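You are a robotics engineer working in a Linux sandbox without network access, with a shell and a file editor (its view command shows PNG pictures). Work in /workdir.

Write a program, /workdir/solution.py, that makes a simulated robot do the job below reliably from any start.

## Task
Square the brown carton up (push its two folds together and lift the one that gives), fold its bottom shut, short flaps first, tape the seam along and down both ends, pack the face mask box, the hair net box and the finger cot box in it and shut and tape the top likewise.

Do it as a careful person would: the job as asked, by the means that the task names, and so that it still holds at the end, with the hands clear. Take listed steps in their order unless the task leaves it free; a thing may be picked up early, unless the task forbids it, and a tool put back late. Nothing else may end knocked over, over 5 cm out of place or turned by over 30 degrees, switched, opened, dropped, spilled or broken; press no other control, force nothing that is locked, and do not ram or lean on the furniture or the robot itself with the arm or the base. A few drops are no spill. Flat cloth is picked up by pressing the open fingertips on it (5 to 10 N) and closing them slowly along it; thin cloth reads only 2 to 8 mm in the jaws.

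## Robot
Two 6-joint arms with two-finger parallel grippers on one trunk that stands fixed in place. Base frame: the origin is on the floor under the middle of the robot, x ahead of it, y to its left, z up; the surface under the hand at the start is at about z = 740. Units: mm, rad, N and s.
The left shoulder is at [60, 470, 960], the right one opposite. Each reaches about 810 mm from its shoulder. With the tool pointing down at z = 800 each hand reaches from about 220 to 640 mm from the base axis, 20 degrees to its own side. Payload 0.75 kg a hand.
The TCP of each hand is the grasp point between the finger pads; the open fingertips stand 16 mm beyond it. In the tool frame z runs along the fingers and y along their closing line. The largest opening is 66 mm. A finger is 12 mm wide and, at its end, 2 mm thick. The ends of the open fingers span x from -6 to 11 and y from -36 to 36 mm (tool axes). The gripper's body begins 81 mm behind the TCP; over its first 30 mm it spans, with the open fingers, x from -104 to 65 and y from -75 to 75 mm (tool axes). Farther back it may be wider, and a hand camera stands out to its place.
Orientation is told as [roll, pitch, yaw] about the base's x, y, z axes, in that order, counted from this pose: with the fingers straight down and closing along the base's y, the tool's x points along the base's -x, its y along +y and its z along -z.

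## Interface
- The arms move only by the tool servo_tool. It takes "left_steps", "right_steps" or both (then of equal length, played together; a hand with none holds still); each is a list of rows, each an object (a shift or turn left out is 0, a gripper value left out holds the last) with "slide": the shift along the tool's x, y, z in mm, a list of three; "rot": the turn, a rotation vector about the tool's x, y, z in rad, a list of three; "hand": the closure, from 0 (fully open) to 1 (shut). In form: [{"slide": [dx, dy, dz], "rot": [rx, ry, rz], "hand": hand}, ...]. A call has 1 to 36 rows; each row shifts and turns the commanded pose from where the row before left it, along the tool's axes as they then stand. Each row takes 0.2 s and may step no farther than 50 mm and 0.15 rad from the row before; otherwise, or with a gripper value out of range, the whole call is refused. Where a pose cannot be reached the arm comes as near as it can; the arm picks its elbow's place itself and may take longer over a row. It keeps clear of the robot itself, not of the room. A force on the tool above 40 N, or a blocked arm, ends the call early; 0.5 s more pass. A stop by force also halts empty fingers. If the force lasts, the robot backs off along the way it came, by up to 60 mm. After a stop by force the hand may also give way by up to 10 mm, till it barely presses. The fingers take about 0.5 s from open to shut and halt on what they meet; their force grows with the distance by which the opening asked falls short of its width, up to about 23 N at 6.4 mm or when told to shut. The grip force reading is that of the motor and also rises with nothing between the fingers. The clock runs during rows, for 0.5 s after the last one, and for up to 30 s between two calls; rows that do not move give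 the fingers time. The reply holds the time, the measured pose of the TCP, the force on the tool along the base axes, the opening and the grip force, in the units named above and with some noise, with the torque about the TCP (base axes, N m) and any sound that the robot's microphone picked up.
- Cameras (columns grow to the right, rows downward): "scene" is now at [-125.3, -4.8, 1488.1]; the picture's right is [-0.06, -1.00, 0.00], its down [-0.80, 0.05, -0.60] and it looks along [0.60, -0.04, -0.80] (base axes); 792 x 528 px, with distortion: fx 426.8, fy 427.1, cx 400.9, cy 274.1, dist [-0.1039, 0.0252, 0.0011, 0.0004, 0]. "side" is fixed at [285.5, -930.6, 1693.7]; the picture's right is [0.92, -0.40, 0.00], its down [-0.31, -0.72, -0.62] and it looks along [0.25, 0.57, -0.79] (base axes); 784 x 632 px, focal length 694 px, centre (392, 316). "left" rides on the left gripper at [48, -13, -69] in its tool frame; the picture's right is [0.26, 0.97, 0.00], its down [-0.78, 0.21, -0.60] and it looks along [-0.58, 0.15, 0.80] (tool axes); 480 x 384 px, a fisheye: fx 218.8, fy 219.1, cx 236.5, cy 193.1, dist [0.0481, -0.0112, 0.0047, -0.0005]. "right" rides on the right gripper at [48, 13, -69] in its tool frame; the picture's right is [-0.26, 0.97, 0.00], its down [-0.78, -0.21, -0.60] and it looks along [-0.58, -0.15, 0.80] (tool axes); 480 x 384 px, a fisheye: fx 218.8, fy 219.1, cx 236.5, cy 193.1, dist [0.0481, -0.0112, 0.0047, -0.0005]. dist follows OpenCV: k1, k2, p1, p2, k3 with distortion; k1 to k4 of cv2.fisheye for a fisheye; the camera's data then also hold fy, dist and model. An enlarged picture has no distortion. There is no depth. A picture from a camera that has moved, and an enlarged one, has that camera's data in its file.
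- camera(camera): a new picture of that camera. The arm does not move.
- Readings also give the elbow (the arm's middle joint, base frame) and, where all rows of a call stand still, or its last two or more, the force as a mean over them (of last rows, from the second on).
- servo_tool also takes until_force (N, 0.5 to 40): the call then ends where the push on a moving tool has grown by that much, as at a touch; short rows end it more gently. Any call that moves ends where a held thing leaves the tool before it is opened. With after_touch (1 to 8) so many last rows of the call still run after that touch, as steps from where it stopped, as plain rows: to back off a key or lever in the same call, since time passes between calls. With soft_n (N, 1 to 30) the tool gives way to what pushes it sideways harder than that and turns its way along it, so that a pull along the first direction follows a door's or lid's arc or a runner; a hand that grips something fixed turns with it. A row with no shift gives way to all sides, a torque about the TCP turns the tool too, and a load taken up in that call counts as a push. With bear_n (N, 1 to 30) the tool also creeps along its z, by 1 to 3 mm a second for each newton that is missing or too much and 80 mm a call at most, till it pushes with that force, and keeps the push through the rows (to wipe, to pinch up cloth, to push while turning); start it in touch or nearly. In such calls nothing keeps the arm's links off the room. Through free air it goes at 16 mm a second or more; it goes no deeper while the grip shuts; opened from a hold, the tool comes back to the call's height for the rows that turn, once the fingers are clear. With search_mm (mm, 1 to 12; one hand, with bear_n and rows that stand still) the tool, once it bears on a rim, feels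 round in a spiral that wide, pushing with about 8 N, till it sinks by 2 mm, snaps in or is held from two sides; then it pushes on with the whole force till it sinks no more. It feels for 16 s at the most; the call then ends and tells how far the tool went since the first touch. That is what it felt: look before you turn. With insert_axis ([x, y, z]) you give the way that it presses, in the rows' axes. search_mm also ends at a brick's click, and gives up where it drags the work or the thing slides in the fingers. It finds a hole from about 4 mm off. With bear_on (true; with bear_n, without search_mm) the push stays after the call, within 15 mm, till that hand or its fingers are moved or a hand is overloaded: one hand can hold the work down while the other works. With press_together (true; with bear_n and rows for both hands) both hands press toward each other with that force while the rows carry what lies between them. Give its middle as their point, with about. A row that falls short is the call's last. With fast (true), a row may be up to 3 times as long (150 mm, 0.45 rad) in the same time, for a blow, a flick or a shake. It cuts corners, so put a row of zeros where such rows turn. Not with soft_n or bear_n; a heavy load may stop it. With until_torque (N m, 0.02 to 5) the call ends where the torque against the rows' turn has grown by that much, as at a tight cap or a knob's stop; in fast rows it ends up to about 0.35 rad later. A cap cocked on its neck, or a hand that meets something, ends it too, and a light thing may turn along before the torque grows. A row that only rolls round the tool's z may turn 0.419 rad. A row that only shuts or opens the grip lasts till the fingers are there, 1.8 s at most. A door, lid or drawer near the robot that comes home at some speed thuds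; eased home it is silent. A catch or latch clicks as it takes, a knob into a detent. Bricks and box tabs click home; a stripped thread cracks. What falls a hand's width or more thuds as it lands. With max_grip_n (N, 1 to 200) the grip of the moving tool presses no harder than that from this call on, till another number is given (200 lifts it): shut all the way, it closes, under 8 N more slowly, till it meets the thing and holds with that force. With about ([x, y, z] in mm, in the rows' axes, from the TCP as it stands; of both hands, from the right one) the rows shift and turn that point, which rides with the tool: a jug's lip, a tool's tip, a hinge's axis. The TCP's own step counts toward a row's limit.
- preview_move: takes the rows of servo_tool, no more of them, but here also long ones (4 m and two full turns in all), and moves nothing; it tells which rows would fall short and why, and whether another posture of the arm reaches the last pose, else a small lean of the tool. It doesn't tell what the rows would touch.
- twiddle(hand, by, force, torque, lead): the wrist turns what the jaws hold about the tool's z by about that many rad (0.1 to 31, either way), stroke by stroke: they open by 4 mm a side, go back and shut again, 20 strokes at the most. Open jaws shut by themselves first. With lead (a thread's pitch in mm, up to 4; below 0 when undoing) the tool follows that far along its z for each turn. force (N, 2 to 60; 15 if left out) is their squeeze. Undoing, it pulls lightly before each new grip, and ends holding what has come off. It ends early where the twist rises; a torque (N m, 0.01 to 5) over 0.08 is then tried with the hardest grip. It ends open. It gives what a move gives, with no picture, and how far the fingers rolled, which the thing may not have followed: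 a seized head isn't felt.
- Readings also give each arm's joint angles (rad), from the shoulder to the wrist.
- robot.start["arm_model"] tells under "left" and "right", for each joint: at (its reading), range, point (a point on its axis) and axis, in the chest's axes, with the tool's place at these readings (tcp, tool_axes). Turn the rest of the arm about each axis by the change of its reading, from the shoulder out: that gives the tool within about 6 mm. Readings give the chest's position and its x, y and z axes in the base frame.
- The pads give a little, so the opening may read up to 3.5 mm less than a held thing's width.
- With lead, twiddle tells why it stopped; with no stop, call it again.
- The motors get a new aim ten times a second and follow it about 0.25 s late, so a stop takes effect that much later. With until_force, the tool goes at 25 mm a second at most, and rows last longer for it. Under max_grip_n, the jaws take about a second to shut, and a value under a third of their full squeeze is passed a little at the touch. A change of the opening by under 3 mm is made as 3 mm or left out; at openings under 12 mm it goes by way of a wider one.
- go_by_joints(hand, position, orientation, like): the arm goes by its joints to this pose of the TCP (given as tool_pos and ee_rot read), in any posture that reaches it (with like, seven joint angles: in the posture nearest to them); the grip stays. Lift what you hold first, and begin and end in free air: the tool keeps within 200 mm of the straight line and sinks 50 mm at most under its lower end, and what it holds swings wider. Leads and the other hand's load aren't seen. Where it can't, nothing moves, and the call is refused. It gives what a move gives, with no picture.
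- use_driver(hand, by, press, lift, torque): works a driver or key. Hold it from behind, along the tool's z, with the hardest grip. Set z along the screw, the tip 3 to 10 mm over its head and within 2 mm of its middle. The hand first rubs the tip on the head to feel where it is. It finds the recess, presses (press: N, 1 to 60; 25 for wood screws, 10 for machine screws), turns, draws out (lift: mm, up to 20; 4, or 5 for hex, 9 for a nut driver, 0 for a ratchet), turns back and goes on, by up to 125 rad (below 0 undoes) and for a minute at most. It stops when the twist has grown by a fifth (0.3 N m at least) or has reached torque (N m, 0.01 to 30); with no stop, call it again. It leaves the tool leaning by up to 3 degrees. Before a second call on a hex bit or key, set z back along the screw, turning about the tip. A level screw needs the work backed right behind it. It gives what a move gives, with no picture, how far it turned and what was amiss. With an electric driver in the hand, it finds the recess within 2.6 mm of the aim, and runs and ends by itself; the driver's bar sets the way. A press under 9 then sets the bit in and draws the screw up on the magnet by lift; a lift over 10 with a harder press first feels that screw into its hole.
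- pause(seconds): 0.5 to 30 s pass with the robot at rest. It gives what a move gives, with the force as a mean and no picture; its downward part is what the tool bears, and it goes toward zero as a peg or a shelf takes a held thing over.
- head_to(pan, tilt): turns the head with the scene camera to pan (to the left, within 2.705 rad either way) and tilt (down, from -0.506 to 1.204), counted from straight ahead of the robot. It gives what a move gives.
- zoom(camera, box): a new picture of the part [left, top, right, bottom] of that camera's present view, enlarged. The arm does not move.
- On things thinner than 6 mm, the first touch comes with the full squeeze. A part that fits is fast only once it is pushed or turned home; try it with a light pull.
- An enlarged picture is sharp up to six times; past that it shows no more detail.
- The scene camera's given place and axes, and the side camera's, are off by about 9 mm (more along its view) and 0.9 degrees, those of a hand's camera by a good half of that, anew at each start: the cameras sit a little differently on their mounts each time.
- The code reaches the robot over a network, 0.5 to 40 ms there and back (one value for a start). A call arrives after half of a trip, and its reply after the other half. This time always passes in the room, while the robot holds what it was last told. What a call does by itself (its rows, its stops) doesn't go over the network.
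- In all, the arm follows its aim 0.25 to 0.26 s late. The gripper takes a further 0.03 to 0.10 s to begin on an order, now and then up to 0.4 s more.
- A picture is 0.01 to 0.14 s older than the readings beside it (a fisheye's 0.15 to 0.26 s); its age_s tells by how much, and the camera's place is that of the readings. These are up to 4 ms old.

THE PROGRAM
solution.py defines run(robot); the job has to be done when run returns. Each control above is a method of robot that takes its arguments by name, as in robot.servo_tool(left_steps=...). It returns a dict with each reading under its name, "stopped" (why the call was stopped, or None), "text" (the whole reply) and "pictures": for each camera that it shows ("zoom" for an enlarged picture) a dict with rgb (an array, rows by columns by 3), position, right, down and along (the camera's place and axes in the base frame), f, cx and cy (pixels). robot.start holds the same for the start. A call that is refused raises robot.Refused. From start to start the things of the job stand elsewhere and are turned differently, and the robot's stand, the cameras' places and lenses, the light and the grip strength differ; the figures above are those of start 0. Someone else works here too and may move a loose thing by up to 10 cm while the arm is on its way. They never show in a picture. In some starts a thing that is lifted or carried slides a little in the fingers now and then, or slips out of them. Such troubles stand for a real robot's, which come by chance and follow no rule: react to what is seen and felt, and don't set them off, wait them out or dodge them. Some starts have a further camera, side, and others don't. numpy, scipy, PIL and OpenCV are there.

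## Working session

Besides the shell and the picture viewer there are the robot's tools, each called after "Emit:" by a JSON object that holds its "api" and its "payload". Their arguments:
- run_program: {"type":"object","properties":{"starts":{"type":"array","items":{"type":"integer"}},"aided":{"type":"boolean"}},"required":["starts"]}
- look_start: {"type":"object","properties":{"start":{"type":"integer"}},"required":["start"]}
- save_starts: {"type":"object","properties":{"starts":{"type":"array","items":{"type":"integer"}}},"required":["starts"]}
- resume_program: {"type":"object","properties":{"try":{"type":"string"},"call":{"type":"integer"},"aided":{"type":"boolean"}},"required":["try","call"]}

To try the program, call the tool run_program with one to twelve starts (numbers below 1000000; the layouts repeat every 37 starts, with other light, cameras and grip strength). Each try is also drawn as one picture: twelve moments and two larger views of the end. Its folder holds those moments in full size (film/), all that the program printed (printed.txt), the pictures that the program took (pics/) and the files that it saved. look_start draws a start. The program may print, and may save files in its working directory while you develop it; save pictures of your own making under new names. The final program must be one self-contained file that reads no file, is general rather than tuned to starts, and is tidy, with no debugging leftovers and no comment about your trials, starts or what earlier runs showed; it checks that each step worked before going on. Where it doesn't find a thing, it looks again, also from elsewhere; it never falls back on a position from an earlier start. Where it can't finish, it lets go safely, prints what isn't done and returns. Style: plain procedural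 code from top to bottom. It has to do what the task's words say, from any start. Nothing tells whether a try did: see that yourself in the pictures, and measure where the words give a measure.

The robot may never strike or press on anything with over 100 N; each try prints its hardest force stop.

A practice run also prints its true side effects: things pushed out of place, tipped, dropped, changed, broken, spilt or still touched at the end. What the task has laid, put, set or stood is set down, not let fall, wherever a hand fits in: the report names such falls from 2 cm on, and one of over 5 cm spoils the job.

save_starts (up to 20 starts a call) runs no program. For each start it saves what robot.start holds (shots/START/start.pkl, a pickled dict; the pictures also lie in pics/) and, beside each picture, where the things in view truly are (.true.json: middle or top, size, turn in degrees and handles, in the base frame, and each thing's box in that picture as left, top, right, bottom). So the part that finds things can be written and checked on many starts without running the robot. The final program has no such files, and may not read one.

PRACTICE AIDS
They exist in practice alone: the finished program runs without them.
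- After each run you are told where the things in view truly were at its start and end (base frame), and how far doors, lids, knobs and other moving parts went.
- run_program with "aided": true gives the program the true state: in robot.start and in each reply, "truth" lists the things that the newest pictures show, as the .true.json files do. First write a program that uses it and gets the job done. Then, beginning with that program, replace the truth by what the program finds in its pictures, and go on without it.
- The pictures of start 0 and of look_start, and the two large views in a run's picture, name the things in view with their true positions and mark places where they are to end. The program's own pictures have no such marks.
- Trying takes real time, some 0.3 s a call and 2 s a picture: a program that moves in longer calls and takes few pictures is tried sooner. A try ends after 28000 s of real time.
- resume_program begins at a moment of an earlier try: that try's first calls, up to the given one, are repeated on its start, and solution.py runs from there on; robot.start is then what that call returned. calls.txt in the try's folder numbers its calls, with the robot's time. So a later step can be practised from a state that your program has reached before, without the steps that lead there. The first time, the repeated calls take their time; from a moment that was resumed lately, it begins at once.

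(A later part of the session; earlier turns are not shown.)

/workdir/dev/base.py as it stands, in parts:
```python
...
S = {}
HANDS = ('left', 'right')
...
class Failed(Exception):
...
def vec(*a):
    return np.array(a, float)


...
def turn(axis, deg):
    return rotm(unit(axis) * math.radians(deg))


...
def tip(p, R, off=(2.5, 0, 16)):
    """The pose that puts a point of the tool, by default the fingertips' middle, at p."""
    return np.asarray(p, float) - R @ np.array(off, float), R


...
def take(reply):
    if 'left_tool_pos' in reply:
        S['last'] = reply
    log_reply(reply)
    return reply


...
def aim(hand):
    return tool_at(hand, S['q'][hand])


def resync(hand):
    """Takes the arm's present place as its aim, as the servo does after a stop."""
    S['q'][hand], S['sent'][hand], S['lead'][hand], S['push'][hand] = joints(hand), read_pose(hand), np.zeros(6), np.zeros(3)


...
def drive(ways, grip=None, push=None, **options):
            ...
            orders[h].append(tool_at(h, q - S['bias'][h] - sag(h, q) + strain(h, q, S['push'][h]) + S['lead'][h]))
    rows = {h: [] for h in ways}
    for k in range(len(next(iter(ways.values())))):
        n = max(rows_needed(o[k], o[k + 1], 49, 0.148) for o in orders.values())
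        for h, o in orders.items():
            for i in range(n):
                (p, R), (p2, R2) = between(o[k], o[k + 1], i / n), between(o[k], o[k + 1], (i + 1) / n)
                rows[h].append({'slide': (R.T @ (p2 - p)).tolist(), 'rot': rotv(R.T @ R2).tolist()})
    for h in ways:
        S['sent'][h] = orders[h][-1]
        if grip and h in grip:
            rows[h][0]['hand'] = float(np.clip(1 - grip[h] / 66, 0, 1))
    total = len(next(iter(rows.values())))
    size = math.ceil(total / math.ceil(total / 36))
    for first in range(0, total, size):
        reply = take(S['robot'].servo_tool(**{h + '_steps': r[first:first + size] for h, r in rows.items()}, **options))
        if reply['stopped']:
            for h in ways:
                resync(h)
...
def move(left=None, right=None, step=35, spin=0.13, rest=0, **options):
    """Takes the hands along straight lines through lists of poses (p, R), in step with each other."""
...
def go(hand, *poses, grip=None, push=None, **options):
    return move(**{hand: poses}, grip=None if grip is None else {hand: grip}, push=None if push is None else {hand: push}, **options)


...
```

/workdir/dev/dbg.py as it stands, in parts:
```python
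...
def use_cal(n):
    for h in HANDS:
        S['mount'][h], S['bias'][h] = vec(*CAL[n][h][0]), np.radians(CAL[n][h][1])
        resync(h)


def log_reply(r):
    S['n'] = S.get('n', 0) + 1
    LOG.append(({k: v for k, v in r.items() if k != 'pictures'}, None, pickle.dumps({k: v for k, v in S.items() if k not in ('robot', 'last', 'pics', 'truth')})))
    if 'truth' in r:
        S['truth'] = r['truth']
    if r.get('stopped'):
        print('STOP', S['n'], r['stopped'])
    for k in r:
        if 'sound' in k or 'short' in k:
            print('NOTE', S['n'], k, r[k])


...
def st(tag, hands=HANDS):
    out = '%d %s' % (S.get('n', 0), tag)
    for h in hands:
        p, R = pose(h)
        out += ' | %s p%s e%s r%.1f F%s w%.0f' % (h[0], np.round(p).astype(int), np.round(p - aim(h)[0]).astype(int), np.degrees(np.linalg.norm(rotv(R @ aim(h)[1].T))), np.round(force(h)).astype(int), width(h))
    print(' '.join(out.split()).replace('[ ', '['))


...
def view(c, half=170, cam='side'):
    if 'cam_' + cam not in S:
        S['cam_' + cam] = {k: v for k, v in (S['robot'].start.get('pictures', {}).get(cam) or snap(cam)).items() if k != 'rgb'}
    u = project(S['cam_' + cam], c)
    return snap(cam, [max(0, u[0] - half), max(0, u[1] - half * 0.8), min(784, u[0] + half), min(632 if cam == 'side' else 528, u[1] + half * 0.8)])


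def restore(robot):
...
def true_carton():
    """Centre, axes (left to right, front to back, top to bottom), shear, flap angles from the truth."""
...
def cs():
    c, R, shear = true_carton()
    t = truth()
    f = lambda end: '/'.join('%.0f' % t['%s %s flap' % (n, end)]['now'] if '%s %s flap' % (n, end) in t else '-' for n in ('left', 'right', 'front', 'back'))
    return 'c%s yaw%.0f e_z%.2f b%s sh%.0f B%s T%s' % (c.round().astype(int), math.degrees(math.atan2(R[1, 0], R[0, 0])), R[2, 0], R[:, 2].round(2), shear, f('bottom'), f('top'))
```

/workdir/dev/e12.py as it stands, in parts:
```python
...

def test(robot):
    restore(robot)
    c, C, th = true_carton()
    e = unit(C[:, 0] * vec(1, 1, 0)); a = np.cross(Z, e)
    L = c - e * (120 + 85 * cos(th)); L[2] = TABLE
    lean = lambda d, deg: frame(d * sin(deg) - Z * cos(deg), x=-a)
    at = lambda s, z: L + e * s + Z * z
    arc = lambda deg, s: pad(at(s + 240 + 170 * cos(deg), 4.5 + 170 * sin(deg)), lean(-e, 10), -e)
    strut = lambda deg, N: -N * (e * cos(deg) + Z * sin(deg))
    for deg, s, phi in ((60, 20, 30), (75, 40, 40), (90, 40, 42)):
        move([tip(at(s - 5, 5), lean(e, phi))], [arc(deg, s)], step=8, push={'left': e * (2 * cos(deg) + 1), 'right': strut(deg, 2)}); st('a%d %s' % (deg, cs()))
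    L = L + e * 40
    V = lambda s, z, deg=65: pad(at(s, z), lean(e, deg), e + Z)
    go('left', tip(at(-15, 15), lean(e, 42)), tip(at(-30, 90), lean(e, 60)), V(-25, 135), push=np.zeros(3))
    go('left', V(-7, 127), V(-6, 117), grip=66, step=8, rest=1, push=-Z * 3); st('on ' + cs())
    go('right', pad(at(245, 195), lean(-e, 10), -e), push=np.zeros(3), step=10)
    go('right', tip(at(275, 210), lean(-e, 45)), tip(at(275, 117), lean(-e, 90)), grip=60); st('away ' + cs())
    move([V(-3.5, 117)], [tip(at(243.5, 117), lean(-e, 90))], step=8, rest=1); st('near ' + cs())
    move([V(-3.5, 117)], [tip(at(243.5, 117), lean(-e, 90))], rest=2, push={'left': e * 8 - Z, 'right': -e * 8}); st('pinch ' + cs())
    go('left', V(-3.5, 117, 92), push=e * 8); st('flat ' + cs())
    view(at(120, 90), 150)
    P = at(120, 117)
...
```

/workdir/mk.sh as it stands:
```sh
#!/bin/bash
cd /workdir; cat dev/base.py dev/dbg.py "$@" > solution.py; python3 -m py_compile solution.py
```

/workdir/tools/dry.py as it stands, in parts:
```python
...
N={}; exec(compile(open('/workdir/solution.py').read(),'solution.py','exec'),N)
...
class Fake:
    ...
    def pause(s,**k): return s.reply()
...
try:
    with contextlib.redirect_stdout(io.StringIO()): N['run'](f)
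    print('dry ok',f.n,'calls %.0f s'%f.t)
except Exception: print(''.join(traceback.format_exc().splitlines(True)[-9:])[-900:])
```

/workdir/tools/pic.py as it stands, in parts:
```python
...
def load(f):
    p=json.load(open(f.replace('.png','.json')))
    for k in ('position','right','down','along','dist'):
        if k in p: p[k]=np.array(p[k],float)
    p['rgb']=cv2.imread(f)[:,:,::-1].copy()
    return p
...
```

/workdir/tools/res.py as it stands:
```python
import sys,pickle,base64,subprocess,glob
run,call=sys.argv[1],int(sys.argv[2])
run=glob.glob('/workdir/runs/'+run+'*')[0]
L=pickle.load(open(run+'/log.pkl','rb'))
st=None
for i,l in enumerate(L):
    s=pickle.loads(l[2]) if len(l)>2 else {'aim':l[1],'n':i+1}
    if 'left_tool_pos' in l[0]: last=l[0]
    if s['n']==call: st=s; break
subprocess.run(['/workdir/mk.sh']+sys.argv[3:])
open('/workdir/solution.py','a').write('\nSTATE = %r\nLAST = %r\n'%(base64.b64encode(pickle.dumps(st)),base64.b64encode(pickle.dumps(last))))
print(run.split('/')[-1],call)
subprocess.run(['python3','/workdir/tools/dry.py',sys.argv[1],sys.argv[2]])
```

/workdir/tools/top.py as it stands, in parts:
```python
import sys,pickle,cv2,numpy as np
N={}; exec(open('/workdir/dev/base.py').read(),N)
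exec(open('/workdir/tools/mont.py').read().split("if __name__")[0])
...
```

Emit:
{"api": "resume_program", "payload": {"try": "030_start11", "call": 45, "aided": true}}

```text
start 11: the program ran to its end; ended at 79 s after 19 calls; force stops 1, the hardest at 45 N; side effects: none; picture: runs/032_start11/film.png
truly, at the start (base frame, mm): brown carton middle [353.0, -135.0, 742.0], turned -90.0 degrees; face mask box middle [528.0, 151.0, 765.0], turned -90.0 degrees; brown carton inside top [308.0, -135.0, 828.0], turned -90.0 degrees; hair net box middle [440.0, 151.0, 763.0], turned -90.0 degrees; finger cot box middle [354.0, 151.0, 761.0], turned -90.0 degrees; order tray middle [440.0, 151.0, 745.0], turned -90.0 degrees; brown carton back wall middle [353.0, -305.0, 752.0], turned to 178.0 degrees (shut 90.0, open 0.0); brown carton left wall middle [353.0, -100.0, 749.0], turned to 2.0 degrees (shut 90.0, open 0.0); brown carton back top flap middle [447.0, -305.0, 752.0], turned to 0.0 degrees (shut 90.0, open 0.0); brown carton back bottom flap middle [259.0, -305.0, 752.0], turned to 0.0 degrees (shut 90.0, open 0.0); brown carton right wall middle [353.0, -340.0, 745.0], turned to 2.0 degrees (shut 90.0, open 0.0); brown carton front top flap middle [447.0, -135.0, 742.0], turned to 0.0 degrees (shut 90.0, open 0.0); brown carton front bottom flap middle [259.0, -135.0, 742.0], turned to 0.0 degrees (shut 90.0, open 0.0); brown carton left top flap middle [443.0, -100.0, 749.0], turned to 0.0 degrees (shut 90.0, open 0.0); brown carton left bottom flap middle [263.0, -100.0, 749.0], turned to 0.0 degrees (shut 90.0, open 0.0); brown carton right top flap middle [443.0, -340.0, 745.0], turned to -0.0 degrees (shut 90.0, open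 0.0)
truly, at the end (base frame, mm): brown carton middle [361.0, -110.0, 742.0], turned -86.0 degrees; face mask box middle [528.0, 151.0, 765.0], turned -90.0 degrees; brown carton inside top [317.0, -113.0, 829.0], turned -86.0 degrees; hair net box middle [440.0, 151.0, 763.0], turned -90.0 degrees; finger cot box middle [354.0, 151.0, 761.0], turned -90.0 degrees; brown carton back wall middle [371.0, -245.0, 848.0], turned to 143.1 degrees (shut 90.0, open 0.0); brown carton left wall middle [358.0, -57.0, 796.0], turned to 36.9 degrees (shut 90.0, open 0.0); brown carton back bottom flap middle [277.0, -252.0, 848.0], turned to 0.1 degrees (shut 90.0, open 0.0); brown carton right wall middle [374.0, -299.0, 793.0], turned to 36.9 degrees (shut 90.0, open 0.0); brown carton back top flap middle [464.0, -239.0, 848.0], turned to 0.1 degrees (shut 90.0, open 0.0); brown carton left top flap middle [448.0, -51.0, 796.0], turned to 0.3 degrees (shut 90.0, open 0.0); brown carton right bottom flap middle [284.0, -304.0, 793.0], turned to 0.1 degrees (shut 90.0, open 0.0); brown carton right top flap middle [464.0, -292.0, 793.0], turned to 0.0 degrees (shut 90.0, open 0.0); brown carton left bottom flap middle [268.0, -63.0, 796.0], turned to 0.4 degrees (shut 90.0, open 0.0); brown carton front top flap middle [455.0, -104.0, 742.0], turned to -0.0 degrees (shut 90.0, open 0.0); brown carton front bottom flap middle [268.0, -116.0, 742.0], turned to 0.0 degrees (shut 90.0, open 0.0)
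truly, parts that move: brown carton back wall turns from 90 (shut) to 0 (open) degrees: 178 at the start, 66.1 to 178 on the way, 143.1 at the end; brown carton left wall turns from 90 (shut) to 0 (open) degrees: 2 at the start, 2 to 113.9 on the way, 36.9 at the end; brown carton back top flap turns from 90 (shut) to 0 (open) degrees: 0 at the start, 0 to 0.1 on the way, 0.1 at the end; brown carton back bottom flap turns from 90 (shut) to 0 (open) degrees: 0 at the start, 0 to 0.1 on the way, 0.1 at the end; brown carton right wall turns from 90 (shut) to 0 (open) degrees: 2 at the start, 2 to 113.9 on the way, 36.9 at the end; brown carton front top flap turns from 90 (shut) to 0 (open) degrees: 0 at the start, 0 to 0.1 on the way, -0 at the end; brown carton front bottom flap turns from 90 (shut) to 0 (open) degrees: 0 at the start, 0 to 0 on the way, 0 at the end; brown carton left top flap turns from 90 (shut) to 0 (open) degrees: 0 at the start, 0 to 0.3 on the way, 0.3 at the end
1 -198 827] yaw-90 e_z-0.02 b[-1. -0. -0.] sh73 B0/-0/0/0 T0/-0/-/0 | l p[360 -41 759] e[0 0 2] r0.5 F[0 0 0] w0 | r p[361 -314 926] e[0 -4 -4] r0.7 F[0 -3 -2] w66
48 a90 c[360 -176 831] yaw-90 e_z-0.02 b[-1. -0.01 -0. ] sh88 B0/-0/0/0 T0/-0/-/0 | l p[360 -40 757] e[0 0 0] r0.3 F[0 1 0] w0 | r p[362 -271 935] e[0 -5 -1] r0.5 F[-4 -4 0] w66
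STOP 50 stopped in row 4 (right hand): the force on the tool passed its limit at 45 N (the readings are from after the stop); the commanded pose is now the measured one
50 on c[377 -168 906] yaw-90 e_z-0.69 b[-1. 0. -0.] sh114 B0/-0/0/0 T0/-0/-/0 | l p[375 -22 887] e[0 0 0] r0.0 F[2 -1 -1] w66 | r p[376 -273 963] e[14 -7 27] r4.3 F[-1 -2 0] w66
52 away c[376 -224 824] yaw-90 e_z-0.67 b[-1. 0. -0.] sh42 B0/0/0/0 T0/0/-/0 | l p[374 -21 886] e[-1 1 -1] r0.2 F[2 -2 -1] w66 | r p[378 -350 882] e[15 -3 25] r4.4 F[-3 1 2] w60
53 near c[375 -220 816] yaw-89 e_z-0.60 b[-1. -0.02 -0. ] sh37 B0/0/0/0 T0/0/-/0 | l p[361 -53 910] e[1 -1 16] r1.5 F[-3 5 1] w66 | r p[379 -320 882] e[17 -5 25] r4.7 F[3 -1 -4] w60
54 pinch c[371 -227 817] yaw-87 e_z-0.61 b[-1. -0.06 -0. ] sh38 B0/0/0/0 T0/0/-/0 | l p[347 -63 911] e[-13 -11 18] r2.6 F[-2 4 2] w66 | r p[375 -312 882] e[13 3 25] r4.2 F[2 0 -2] w60
55 flat c[370 -229 819] yaw-86 e_z-0.63 b[-1. -0.07 -0. ] sh39 B0/0/0/0 T0/0/-/0 | l p[345 -48 911] e[-15 -13 21] r3.1 F[0 0 2] w66 | r p[375 -312 882] e[13 3 25] r4.3 F[2 -1 -2] w60
58 up c[369 -222 815] yaw-86 e_z-0.57 b[-1. -0.07 0. ] sh37 B0/0/0/0 T0/0/0/0 | l p[343 -47 952] e[-17 -12 12] r2.8 F[3 -4 -4] w66 | r p[371 -312 931] e[10 3 24] r4.3 F[3 -1 -4] w60
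59 r30 c[366 -178 795] yaw-86 e_z0.00 b[-1. -0.07 0. ] sh37 B0/0/0/0 T0/0/-0/0 | l p[357 -46 982] e[-19 -11 9] r2.5 F[0 0 -4] w66 | r p[368 -312 970] e[6 3 24] r4.3 F[5 0 -3] w60
60 r60 c[366 -178 795] yaw-86 e_z0.00 b[-1. -0.07 0. ] sh37 B0/0/0/0 T0/0/-0/0 | l p[367 -47 981] e[-20 -12 20] r3.2 F[-4 3 2] w66 | r p[367 -313 971] e[7 3 26] r4.5 F[1 0 -1] w60
61 r90 c[366 -178 795] yaw-86 e_z0.00 b[-1. -0.07 0. ] sh37 B0/0/0/0 T0/0/-0/0 | l p[372 -48 935] e[-18 -13 20] r3.3 F[-4 3 2] w66 | r p[368 -313 941] e[8 3 26] r4.4 F[-3 0 2] w60
63 k-22 c[366 -178 795] yaw-86 e_z0.00 b[-1. -0.07 0. ] sh37 B0/0/0/0 T0/0/-0/0 | l p[373 -48 936] e[-17 -13 21] r3.3 F[-4 3 1] w66 | r p[376 -312 942] e[10 2 27] r4.5 F[-4 -1 2] w60
64 k0 c[366 -178 795] yaw-86 e_z0.00 b[-1. -0.07 0. ] sh37 B0/0/0/0 T0/0/-0/0 | l p[373 -48 935] e[-17 -13 21] r3.3 F[-3 3 2] w66 | r p[368 -312 938] e[8 3 24] r4.2 F[4 -1 -3] w60
```

```bash
cd /workdir; head -3 runs/032_start11/printed.txt; ls runs/032_start11/film; sed -n 46,54p runs/032_start11/calls.txt | cut -c1-200; python3 - <<'E'
import pickle
for r,_,s in pickle.load(open('/workdir/runs/032_start11/log.pkl','rb'))[2:6]: print(pickle.loads(s)['n'],r.get('t'),r['text'][:420].replace('\n',' | '),'\n')
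E
```

```text
46 a60 c[361 -197 817] yaw-90 e_z0.01 b[-1. 0. 0.01] sh54 B0/-0/0/0 T0/-0/-/0 | l p[360 -19 758] e[0 4 -1] r0.5 F[-4 8 0] w0 | r p[361 -335 909] e[-1 -4 -4] r0.8 F[-1 -4 -3] w66
47 a75 c[361 -198 827] yaw-90 e_z-0.02 b[-1. -0. -0.] sh73 B0/-0/0/0 T0/-0/-/0 | l p[360 -41 759] e[0 0 2] r0.5 F[0 0 0] w0 | r p[361 -314 926] e[0 -4 -4] r0.7 F[0 -3 -2] w66
48 a90 c[360 -176 831] yaw-90 e_z-0.02 b[-1. -0.01 -0. ] sh88 B0/-0/0/0 T0/-0/-/0 | l p[360 -40 757] e[0 0 0] r0.3 F[0 1 0] w0 | r p[362 -271 935] e[0 -5 -1] r0.5 F[-4 -4 0] w66
00_51s.png
01_51s.png
02_58s.png
03_58s.png
04_65s.png
05_65s.png
06_71s.png
07_71s.png
08_77s.png
09_77s.png
10_79s.png
11_79s.png
46 54.5 s servo_tool
47 55.8 s servo_tool
48 57.6 s servo_tool
49 59.6 s servo_tool
50 60.8 s servo_tool
51 62.0 s servo_tool
52 64.9 s servo_tool
53 66.7 s servo_tool
54 67.9 s servo_tool
48 57.6 t: 57.6 | left_tool_pos: [357.5, -38.3, 752.0] | left_ee_rot: [-0.709, -0.066, -0.033] | left_wrist_force: [0.2, 0.6, 0.3] | left_ft_torque: [0.08, -0.01, -0.03] | left_grip_width: 0.0 | left_grasp_force: 25.3 | left_joint angles: [0.913, 0.846, 0.0, 1.503, 1.157, 0.422, -0.143] | left_elbow: [221.0, 261.0, 1114.1] | right_tool_pos: [362.6, -271.2, 934.3] | right_ee_rot: [0.155, 0.009, -0.068] | right_wrist_force: [-3.8, -3.9, 0.1] | right_ 

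49 59.6 t: 59.6 | left_tool_pos: [360.0, -15.9, 871.8] | left_ee_rot: [-1.04, -0.039, 0.003] | left_wrist_force: [0.9, 4.1, -13.7] | left_ft_torque: [0.22, -0.14, 0.07] | left_grip_width: 0.0 | left_grasp_force: 25.4 | left_joint angles: [0.815, 0.576, 0.0, 1.752, 1.698, 0.62, -0.627] | left_elbow: [206.2, 315.2, 1179.0] | right_tool_pos: [372.5, -269.6, 953.2] | right_ee_rot: [0.19, -0.03, -0.084] | right_wrist_force: [-2.9, -9.8, 23.9] | right_ft 

50 60.8 t: 60.8 | left_tool_pos: [370.7, -20.0, 877.4] | left_ee_rot: [-1.051, -0.051, 0.017] | left_wrist_force: [2.4, -0.6, -0.9] | left_ft_torque: [-0.15, 0.06, -0.02] | left_grip_width: 65.7 | left_grasp_force: 0.1 | left_joint angles: [0.808, 0.585, 0.0, 1.719, 1.691, 0.613, -0.614] | left_elbow: [209.1, 314.0, 1177.1] | right_tool_pos: [377.1, -273.6, 962.4] | right_ee_rot: [0.203, -0.047, -0.1] | right_wrist_force: [-0.8, -1.5, 0.3] | right_ 

51 62.0 t: 62.0 | left_tool_pos: [370.3, -19.6, 876.8] | left_ee_rot: [-1.049, -0.051, 0.016] | left_wrist_force: [2.1, -2.2, -1.5] | left_ft_torque: [-0.01, 0.01, -0.01] | left_grip_width: 66.0 | left_grasp_force: 0.1 | left_joint angles: [0.808, 0.585, 0.0, 1.721, 1.689, 0.613, -0.614] | left_elbow: [209.1, 314.0, 1177.1] | right_tool_pos: [374.3, -279.2, 979.8] | right_ee_rot: [0.201, -0.042, -0.101] | right_wrist_force: [0.2, -0.3, -3.5] | righ 
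```

View /workdir/runs/032_start11/film.png

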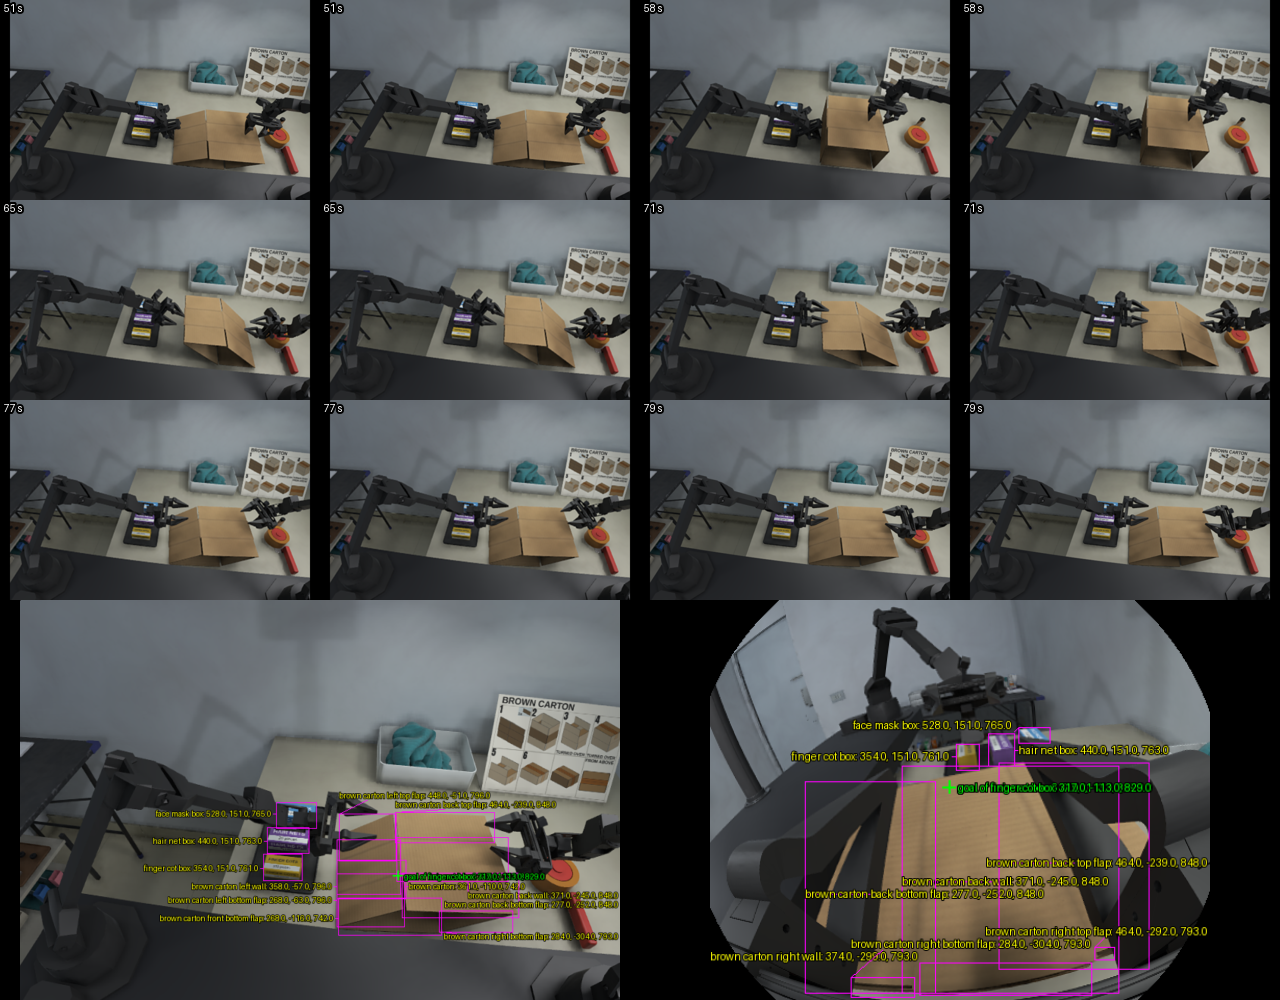

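```bash
cd /workdir; python3 - <<'E'
s=open('dev/base.py').read()
s=s.replace("            for h in ways:\n                resync(h)\n            return reply","            for h in HANDS:\n                resync(h)\n            return reply")
open('dev/base.py','w').write(s)
s=open('dev/e12.py').read()
s=s.replace("tip(at(s - 5, 5), lean(e, phi))","tip(at(s - 4, 2), lean(e, phi))")
s=s.replace("go('left', tip(at(-15, 15), lean(e, 42)), tip(at(-30, 90), lean(e, 60)), V(-25, 135), push=np.zeros(3))","go('left', tip(at(-18, 3), lean(e, 38)), tip(at(-30, 8), lean(e, 32)), tip(at(-30, 50), lean(e, 40)), tip(at(-30, 100), lean(e, 60)), V(-25, 135), push=np.zeros(3), step=20); st('off ' + cs())")
open('dev/e12.py','w').write(s)
s=open('dev/dbg.py').read()
s=s.replace("        print('STOP', S['n'], r['stopped'])","        print('STOP', S['n'], r['stopped'])\n        if S.get('strict', True):\n            raise Failed('stopped')")
s=s.replace("    try:\n        test(robot)\n    finally:","    try:\n        test(robot)\n    except Failed as why:\n        print('FAILED', why)\n    finally:")
open('dev/dbg.py','w').write(s)
s=open('tools/dry.py').read()
s=s.replace("""    with contextlib.redirect_stdout(io.StringIO()): N['run'](f)
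""","""    out=io.StringIO()
    with contextlib.redirect_stdout(out): N['run'](f)
    [print(l) for l in out.getvalue().splitlines() if l.startswith('FAILED')]
""")
open('tools/dry.py','w').write(s)
E
python3 tools/res.py 030 45 dev/e12.py
```

```text
dry ok 19 calls 26 s
030_start11 45
```

Emit:
{"api": "resume_program", "payload": {"try": "030_start11", "call": 45, "aided": true}}

```text
start 11: the program ran to its end; ended at 81 s after 19 calls; force stops 0; side effects: none; picture: runs/033_start11/film.png
truly, at the start (base frame, mm): brown carton middle [353.0, -135.0, 742.0], turned -90.0 degrees; face mask box middle [528.0, 151.0, 765.0], turned -90.0 degrees; brown carton inside top [308.0, -135.0, 828.0], turned -90.0 degrees; hair net box middle [440.0, 151.0, 763.0], turned -90.0 degrees; finger cot box middle [354.0, 151.0, 761.0], turned -90.0 degrees; order tray middle [440.0, 151.0, 745.0], turned -90.0 degrees; brown carton back wall middle [353.0, -305.0, 752.0], turned to 178.0 degrees (shut 90.0, open 0.0); brown carton left wall middle [353.0, -100.0, 749.0], turned to 2.0 degrees (shut 90.0, open 0.0); brown carton back top flap middle [447.0, -305.0, 752.0], turned to 0.0 degrees (shut 90.0, open 0.0); brown carton back bottom flap middle [259.0, -305.0, 752.0], turned to 0.0 degrees (shut 90.0, open 0.0); brown carton right wall middle [353.0, -340.0, 745.0], turned to 2.0 degrees (shut 90.0, open 0.0); brown carton front top flap middle [447.0, -135.0, 742.0], turned to 0.0 degrees (shut 90.0, open 0.0); brown carton front bottom flap middle [259.0, -135.0, 742.0], turned to 0.0 degrees (shut 90.0, open 0.0); brown carton left top flap middle [443.0, -100.0, 749.0], turned to 0.0 degrees (shut 90.0, open 0.0); brown carton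 left bottom flap middle [263.0, -100.0, 749.0], turned to 0.0 degrees (shut 90.0, open 0.0); brown carton right top flap middle [443.0, -340.0, 745.0], turned to -0.0 degrees (shut 90.0, open 0.0)
truly, at the end (base frame, mm): brown carton middle [364.0, -99.0, 742.0], turned -91.0 degrees; face mask box middle [528.0, 151.0, 765.0], turned -90.0 degrees; brown carton inside top [320.0, -99.0, 828.0], turned -91.0 degrees; hair net box middle [440.0, 151.0, 763.0], turned -90.0 degrees; finger cot box middle [354.0, 151.0, 761.0], turned -90.0 degrees; brown carton back wall middle [362.0, -261.0, 796.0], turned to 162.7 degrees (shut 90.0, open 0.0); brown carton left wall middle [365.0, -60.0, 771.0], turned to 17.3 degrees (shut 90.0, open 0.0); brown carton back bottom flap middle [269.0, -260.0, 796.0], turned to 0.2 degrees (shut 90.0, open 0.0); brown carton back top flap middle [456.0, -262.0, 796.0], turned to 0.2 degrees (shut 90.0, open 0.0); brown carton right bottom flap middle [272.0, -300.0, 767.0], turned to -0.0 degrees (shut 90.0, open 0.0); brown carton left top flap middle [455.0, -61.0, 771.0], turned to 0.1 degrees (shut 90.0, open 0.0); brown carton right top flap middle [452.0, -302.0, 767.0], turned to -0.0 degrees (shut 90.0, open 0.0); brown carton left bottom flap middle [275.0, -59.0, 771.0], turned to 0.1 degrees (shut 90.0, open 0.0); brown carton front top flap middle [458.0, -100.0, 742.0], turned to 0.1 degrees (shut 90.0, open 0.0); brown carton front bottom flap middle [270.0, -98.0, 742.0], turned to 0.0 degrees (shut 90.0, open 0.0); order tray middle [440.0, 151.0, 745.0], turned -90.0 degrees
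truly, parts that move: brown carton back wall turns from 90 (shut) to 0 (open) degrees: 178 at the start, 92.1 to 178 on the way, 162.7 at the end; brown carton left wall turns from 90 (shut) to 0 (open) degrees: 2 at the start, 2 to 87.9 on the way, 17.3 at the end; brown carton back top flap turns from 90 (shut) to 0 (open) degrees: 0 at the start, 0 to 0.2 on the way, 0.2 at the end; brown carton back bottom flap turns from 90 (shut) to 0 (open) degrees: 0 at the start, 0 to 0.2 on the way, 0.2 at the end; brown carton right wall turns from 90 (shut) to 0 (open) degrees: 2 at the start, 2 to 87.9 on the way, 17.2 at the end; brown carton front top flap turns from 90 (shut) to 0 (open) degrees: 0 at the start, 0 to 0.1 on the way, 0.1 at the end; brown carton front bottom flap turns from 90 (shut) to 0 (open) degrees: 0 at the start, 0 to 0 on the way, 0 at the end; brown carton left top flap turns from 90 (shut) to 0 (open) degrees: 0 at the start, 0 to 0.1 on the way, 0.1 at the end
1 b[-1. 0. 0.] sh72 B0/-0/0/0 T0/-0/-/0 | l p[361 -41 755] e[1 0 1] r0.6 F[0 0 0] w0 | r p[362 -314 927] e[0 -4 -3] r0.7 F[0 -3 -1] w66
48 a90 c[360 -176 830] yaw-90 e_z-0.01 b[-1. -0.01 -0. ] sh88 B0/-0/0/0 T0/-0/-/0 | l p[359 -41 755] e[-1 0 1] r0.5 F[0 0 0] w0 | r p[362 -270 935] e[0 -4 -1] r0.5 F[-4 -4 1] w66
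49 off c[362 -214 776] yaw-89 e_z-0.00 b[-1. -0.01 -0. ] sh22 B0/-0/-0/0 T0/-0/-/0 | l p[360 -28 904] e[0 2 -7] r1.0 F[0 0 -4] w0 | r p[362 -267 935] e[0 -1 -1] r0.3 F[-2 -2 0] w66
50 on c[362 -214 776] yaw-89 e_z-0.00 b[-1. -0.01 -0. ] sh22 B0/-0/-0/0 T0/-0/-/0 | l p[360 -48 891] e[0 2 -2] r0.1 F[-1 2 3] w66 | r p[362 -267 936] e[1 -1 0] r0.2 F[-2 -2 1] w66
52 away c[362 -215 770] yaw-89 e_z-0.00 b[-1. -0.02 -0. ] sh18 B0/-0/-0/0 T0/-0/-/0 | l p[360 -48 891] e[0 1 -3] r0.1 F[0 2 2] w66 | r p[360 -346 858] e[-2 1 1] r0.5 F[-3 1 3] w60
53 near c[364 -188 769] yaw-90 e_z-0.00 b[-1. 0.01 -0. ] sh17 B0/-0/0/0 T0/-0/-/0 | l p[359 -49 888] e[-1 3 -5] r0.3 F[-3 5 2] w66 | r p[361 -316 857] e[0 -1 0] r0.6 F[2 -2 -3] w60
54 pinch c[363 -180 769] yaw-91 e_z-0.00 b[-1. 0.01 -0. ] sh17 B0/-0/0/0 T0/-0/-/0 | l p[347 -60 893] e[-13 -8 -1] r1.5 F[-2 3 0] w66 | r p[357 -308 856] e[-4 7 -1] r1.2 F[3 -1 -3] w60
55 flat c[363 -180 769] yaw-91 e_z-0.00 b[-1. 0.01 -0. ] sh17 B0/-0/0/0 T0/-0/-/0 | l p[345 -45 895] e[-15 -10 6] r2.1 F[0 0 2] w66 | r p[357 -308 856] e[-4 7 -1] r1.2 F[2 -1 -4] w60
58 up c[363 -180 769] yaw-91 e_z-0.00 b[-1. 0.01 -0. ] sh17 B0/-0/0/0 T0/-0/0/0 | l p[345 -45 938] e[-15 -10 -1] r2.0 F[3 -4 -4] w66 | r p[358 -307 906] e[-4 8 -1] r1.4 F[3 -1 -5] w60
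59 r30 c[363 -180 769] yaw-91 e_z-0.00 b[-1. 0.01 -0. ] sh17 B0/-0/0/0 T0/-0/0/0 | l p[359 -45 969] e[-17 -11 -5] r2.1 F[-1 1 -4] w66 | r p[357 -307 944] e[-5 8 -1] r1.4 F[3 -1 -3] w60
60 r60 c[363 -180 769] yaw-91 e_z-0.00 b[-1. 0.01 -0. ] sh17 B0/-0/0/0 T0/-0/0/0 | l p[370 -45 965] e[-17 -11 4] r2.3 F[-5 3 2] w66 | r p[356 -307 946] e[-5 8 1] r1.6 F[0 0 -1] w60
61 r90 c[363 -180 769] yaw-91 e_z-0.00 b[-1. 0.01 -0. ] sh17 B0/-0/0/0 T0/-0/0/0 | l p[373 -46 920] e[-17 -11 6] r2.5 F[-4 3 3] w66 | r p[354 -306 915] e[-5 9 1] r1.6 F[-3 0 3] w60
63 k-22 c[363 -180 769] yaw-91 e_z-0.00 b[-1. 0.01 -0. ] sh17 B0/-0/0/0 T0/-0/0/0 | l p[373 -47 920] e[-17 -12 5] r2.3 F[-2 3 3] w66 | r p[362 -306 916] e[-3 8 1] r0.7 F[-5 0 2] w60
64 k0 c[363 -180 769] yaw-91 e_z-0.00 b[-1. 0.01 -0. ] sh17 B0/-0/0/0 T0/-0/0/0 | l p[373 -47 921] e[-16 -12 6] r2.4 F[-4 3 2] w66 | r p[354 -305 914] e[-6 10 -1] r2.1 F[4 0 -4] w60
```

```bash
cd /workdir; python3 - <<'E'
s=open('dev/e12.py').read()
s=s.replace("((60, 20, 30), (75, 40, 40), (90, 40, 42))","((60, 20, 30), (75, 40, 40), (93, 40, 44))")
s=s.replace("    L = L + e * 40\n","    go('right', arc(93, 40), rest=1, push=strut(93, 9)); st('press ' + cs())\n    L = L + e * 40\n")
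s=s.replace("st('off ' + cs())","st('off ' + cs())\n    if true_carton()[2] < 80: raise Failed('fell')")
open('dev/e12.py','w').write(s)
E
python3 tools/res.py 030 45 dev/e12.py
```

```text
FAILED fell
dry ok 5 calls 8 s
030_start11 45
```

Emit:
{"api": "resume_program", "payload": {"try": "030_start11", "call": 45, "aided": true}}

```text
start 11: the program ran to its end; ended at 82 s after 20 calls; force stops 0; side effects: carton right is still touched; carton left is still touched; picture: runs/034_start11/film.png
truly, at the start (base frame, mm): brown carton middle [353.0, -135.0, 742.0], turned -90.0 degrees; face mask box middle [528.0, 151.0, 765.0], turned -90.0 degrees; brown carton inside top [308.0, -135.0, 828.0], turned -90.0 degrees; hair net box middle [440.0, 151.0, 763.0], turned -90.0 degrees; finger cot box middle [354.0, 151.0, 761.0], turned -90.0 degrees; order tray middle [440.0, 151.0, 745.0], turned -90.0 degrees; brown carton back wall middle [353.0, -305.0, 752.0], turned to 178.0 degrees (shut 90.0, open 0.0); brown carton left wall middle [353.0, -100.0, 749.0], turned to 2.0 degrees (shut 90.0, open 0.0); brown carton back top flap middle [447.0, -305.0, 752.0], turned to 0.0 degrees (shut 90.0, open 0.0); brown carton back bottom flap middle [259.0, -305.0, 752.0], turned to 0.0 degrees (shut 90.0, open 0.0); brown carton right wall middle [353.0, -340.0, 745.0], turned to 2.0 degrees (shut 90.0, open 0.0); brown carton front top flap middle [447.0, -135.0, 742.0], turned to 0.0 degrees (shut 90.0, open 0.0); brown carton front bottom flap middle [259.0, -135.0, 742.0], turned to 0.0 degrees (shut 90.0, open 0.0); brown carton left top flap middle [443.0, -100.0, 749.0], turned to 0.0 degrees (shut 90.0, open 0.0); brown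 carton left bottom flap middle [263.0, -100.0, 749.0], turned to 0.0 degrees (shut 90.0, open 0.0); brown carton right top flap middle [443.0, -340.0, 745.0], turned to -0.0 degrees (shut 90.0, open 0.0)
truly, at the end (base frame, mm): brown carton middle [242.0, -177.0, 912.0], turned -87.0 degrees; face mask box middle [528.0, 151.0, 765.0], turned -90.0 degrees; brown carton inside top [328.0, -174.0, 959.0], turned -87.0 degrees; hair net box middle [440.0, 151.0, 763.0], turned -90.0 degrees; finger cot box middle [354.0, 151.0, 761.0], turned -90.0 degrees; brown carton right wall middle [334.0, -299.0, 913.0], turned to 87.4 degrees (shut 90.0, open 0.0); brown carton left wall middle [324.0, -55.0, 915.0], turned to 87.4 degrees (shut 90.0, open 0.0); brown carton right top flap middle [336.0, -298.0, 823.0], turned to -0.0 degrees (shut 90.0, open 0.0); brown carton right bottom flap middle [332.0, -300.0, 1003.0], turned to -0.0 degrees (shut 90.0, open 0.0); brown carton left top flap middle [325.0, -54.0, 825.0], turned to 0.0 degrees (shut 90.0, open 0.0); brown carton left bottom flap middle [322.0, -56.0, 1005.0], turned to 0.0 degrees (shut 90.0, open 0.0); brown carton back wall middle [416.0, -177.0, 916.0], turned to 92.6 degrees (shut 90.0, open 0.0); brown carton back top flap middle [418.0, -176.0, 822.0], turned to 0.1 degrees (shut 90.0, open 0.0); brown carton back bottom flap middle [414.0, -178.0, 1010.0], turned to 0.1 degrees (shut 90.0, open 0.0); brown carton front top flap middle [244.0, -176.0, 818.0], turned to 0.1 degrees (shut 90.0, open 0.0); brown carton front bottom flap middle [240.0, -178.0, 1006.0], turned to 0.0 degrees (shut 90.0, open 0.0)
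truly, parts that move: brown carton back wall turns from 90 (shut) to 0 (open) degrees: 178 at the start, 74.2 to 178 on the way, 92.6 at the end; brown carton left wall turns from 90 (shut) to 0 (open) degrees: 2 at the start, 2 to 105.8 on the way, 87.4 at the end; brown carton back top flap turns from 90 (shut) to 0 (open) degrees: 0 at the start, 0 to 0.1 on the way, 0.1 at the end; brown carton back bottom flap turns from 90 (shut) to 0 (open) degrees: 0 at the start, 0 to 0.1 on the way, 0.1 at the end; brown carton right wall turns from 90 (shut) to 0 (open) degrees: 2 at the start, 2 to 105.8 on the way, 87.4 at the end; brown carton front top flap turns from 90 (shut) to 0 (open) degrees: 0 at the start, 0 to 0.1 on the way, 0.1 at the end; brown carton front bottom flap turns from 90 (shut) to 0 (open) degrees: 0 at the start, 0 to 0 on the way, 0 at the end; brown carton left top flap turns from 90 (shut) to 0 (open) degrees: 0 at the start, 0 to 0 on the way, 0 at the end
e_z-0.01 b[-1. -0.01 -0. ] sh91 B0/-0/0/0 T0/-0/-/0 | l p[359 -41 755] e[-1 0 1] r0.5 F[0 0 0] w0 | r p[361 -261 935] e[0 -4 -1] r0.6 F[-4 -4 1] w66
49 press c[360 -171 830] yaw-89 e_z-0.01 b[-1. -0.01 -0. ] sh92 B0/-0/0/0 T0/-0/-/0 | l p[359 -41 755] e[-1 -1 1] r0.5 F[0 -1 0] w0 | r p[361 -260 935] e[0 -3 -1] r0.6 F[-3 -2 10] w66
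50 off c[360 -171 829] yaw-89 e_z0.00 b[-1. -0.01 -0. ] sh91 B0/-0/0/0 T0/-0/-/0 | l p[360 -28 906] e[0 2 -6] r0.6 F[0 1 -3] w0 | r p[362 -260 935] e[0 -3 -1] r0.6 F[-1 -3 10] w66
51 on c[360 -172 829] yaw-89 e_z-0.00 b[-1. -0.01 -0. ] sh91 B0/-0/0/0 T0/-0/-/0 | l p[360 -48 895] e[0 1 1] r0.3 F[-3 5 6] w66 | r p[362 -261 935] e[0 -4 -1] r0.9 F[-2 -4 10] w66
53 away c[360 -172 829] yaw-89 e_z0.00 b[-1. -0.01 -0. ] sh90 B0/-0/0/0 T0/-0/-/0 | l p[360 -49 895] e[0 1 2] r0.4 F[-2 3 4] w66 | r p[361 -346 859] e[-1 1 2] r0.5 F[-3 0 3] w60
54 near c[360 -173 829] yaw-89 e_z-0.00 b[-1. -0.01 -0. ] sh90 B0/-0/0/0 T0/-0/-/0 | l p[361 -50 895] e[1 1 2] r0.4 F[-3 4 4] w66 | r p[362 -316 857] e[1 -1 0] r0.4 F[2 0 -3] w60
55 pinch c[360 -174 829] yaw-89 e_z-0.00 b[-1. -0.01 -0. ] sh89 B0/-0/0/0 T0/-0/-/0 | l p[359 -53 896] e[-1 -1 2] r0.2 F[-2 9 2] w66 | r p[361 -314 857] e[-1 2 0] r0.3 F[1 -6 -2] w60
56 flat c[361 -176 829] yaw-90 e_z0.00 b[-1. -0. -0.] sh90 B0/-0/0/0 T0/-0/-/0 | l p[359 -37 890] e[-1 -2 1] r0.9 F[1 7 1] w66 | r p[361 -314 857] e[-1 1 0] r0.3 F[1 -8 -2] w60
59 up c[359 -175 873] yaw-89 e_z0.04 b[-1. -0.01 -0. ] sh87 B0/-0/0/0 T0/-0/0/0 | l p[357 -36 930] e[-3 -1 -9] r1.1 F[3 2 -6] w66 | r p[361 -314 906] e[-1 2 -1] r0.2 F[3 -7 -3] w60
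60 r30 c[344 -176 915] yaw-88 e_z0.06 b[-0.87 -0.01 0.49] sh86 B0/-0/0/0 T0/-0/0/0 | l p[368 -37 962] e[-8 -2 -12] r1.4 F[-1 8 -6] w66 | r p[363 -313 946] e[1 2 0] r0.3 F[3 -7 -4] w60
61 r60 c[333 -177 930] yaw-87 e_z0.02 b[-0.5 -0.01 0.86] sh87 B0/-0/0/0 T0/-0/0/0 | l p[379 -38 961] e[-8 -3 0] r1.3 F[-6 12 0] w66 | r p[362 -315 946] e[1 1 1] r0.2 F[3 -8 -3] w60
62 r90 c[328 -177 915] yaw-87 e_z0.00 b[-0.01 0. 1. ] sh87 B0/-0/0/0 T0/-0/0/0 | l p[381 -38 916] e[-8 -3 2] r1.4 F[-5 10 2] w66 | r p[360 -316 916] e[1 0 1] r0.5 F[-2 -6 1] w60
64 k-22 c[330 -186 914] yaw-88 e_z-0.01 b[-0.02 -0.01 1. ] sh106 B0/-0/0/0 T0/-0/0/0 | l p[381 -38 916] e[-8 -3 2] r1.4 F[-4 10 2] w66 | r p[367 -316 915] e[2 -2 0] r0.8 F[-5 -7 2] w60
65 k0 c[329 -177 914] yaw-87 e_z-0.01 b[-0.02 -0.01 1. ] sh87 B0/-0/0/0 T0/-0/0/0 | l p[383 -38 917] e[-7 -3 2] r1.3 F[-4 11 2] w66 | r p[361 -315 914] e[2 0 0] r0.4 F[4 -7 -4] w60
```

```bash
cd /workdir
cat > dev/e13.py <<'E'

cos, sin = lambda d: math.cos(math.radians(d)), lambda d: math.sin(math.radians(d))


def shifted(h, d):
    p, R = aim(h)
    return [(p + d, R)]


def test(robot):
    restore(robot)
    e = -Y
    PL, PR = aim('left'), aim('right')
    TR = PR[0] + PR[1] @ vec(2.5, 0, 16)
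    TL = PL[0] + PL[1] @ vec(2.5, 0, 16) - X * 33
    for over in (0, 30, 38):
        if over:
            c, C, sh = true_carton()
            move([(PL[0] - Z * 36, PL[1])], [(PR[0] - Z * 36, PR[1])], step=6, rest=1)
            move([(PL[0] - Z * 36, PL[1])], [(PR[0] - Z * 36, PR[1])], rest=2, push={'left': e * 9, 'right': -e * 9}); st('held ' + cs())
            move([PL], [PR], step=12)
            def bent(d):
                k = turn(Z, -(d - 15 * d / over)) @ e
                return tip(TL + k * (240 + 7 * cos(d)), turn(Z, 15 * d / over) @ PR[1]), k
            for d in (over / 2, over):
                move([PL], [bent(d)[0]], step=12, push={'left': bent(d)[1] * 9, 'right': -bent(d)[1] * 9}, rest=1)
            st('bent ' + cs())
            for d in (over / 2, 0):
                move([PL], [bent(d)[0]], step=12, push={'left': bent(d)[1] * 9, 'right': -bent(d)[1] * 9}, rest=1)
        dz = 881 - true_carton()[0][2]
        move(shifted('left', Z * dz), shifted('right', Z * dz), step=10, rest=1); st('low ' + cs())
        move(shifted('left', -e * 3), shifted('right', e * 3), rest=2, push={'left': e * 0, 'right': e * 0})
        move(shifted('left', -e * 22), shifted('right', e * 22), step=8, rest=2); print('free ' + cs())
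        take(robot.pause(seconds=5)); print('wait ' + cs())
        view(true_carton()[0], 170)
E
python3 tools/res.py 034 65 dev/e13.py
```

```text
dry ok 29 calls 32 s
034_start11 65
```

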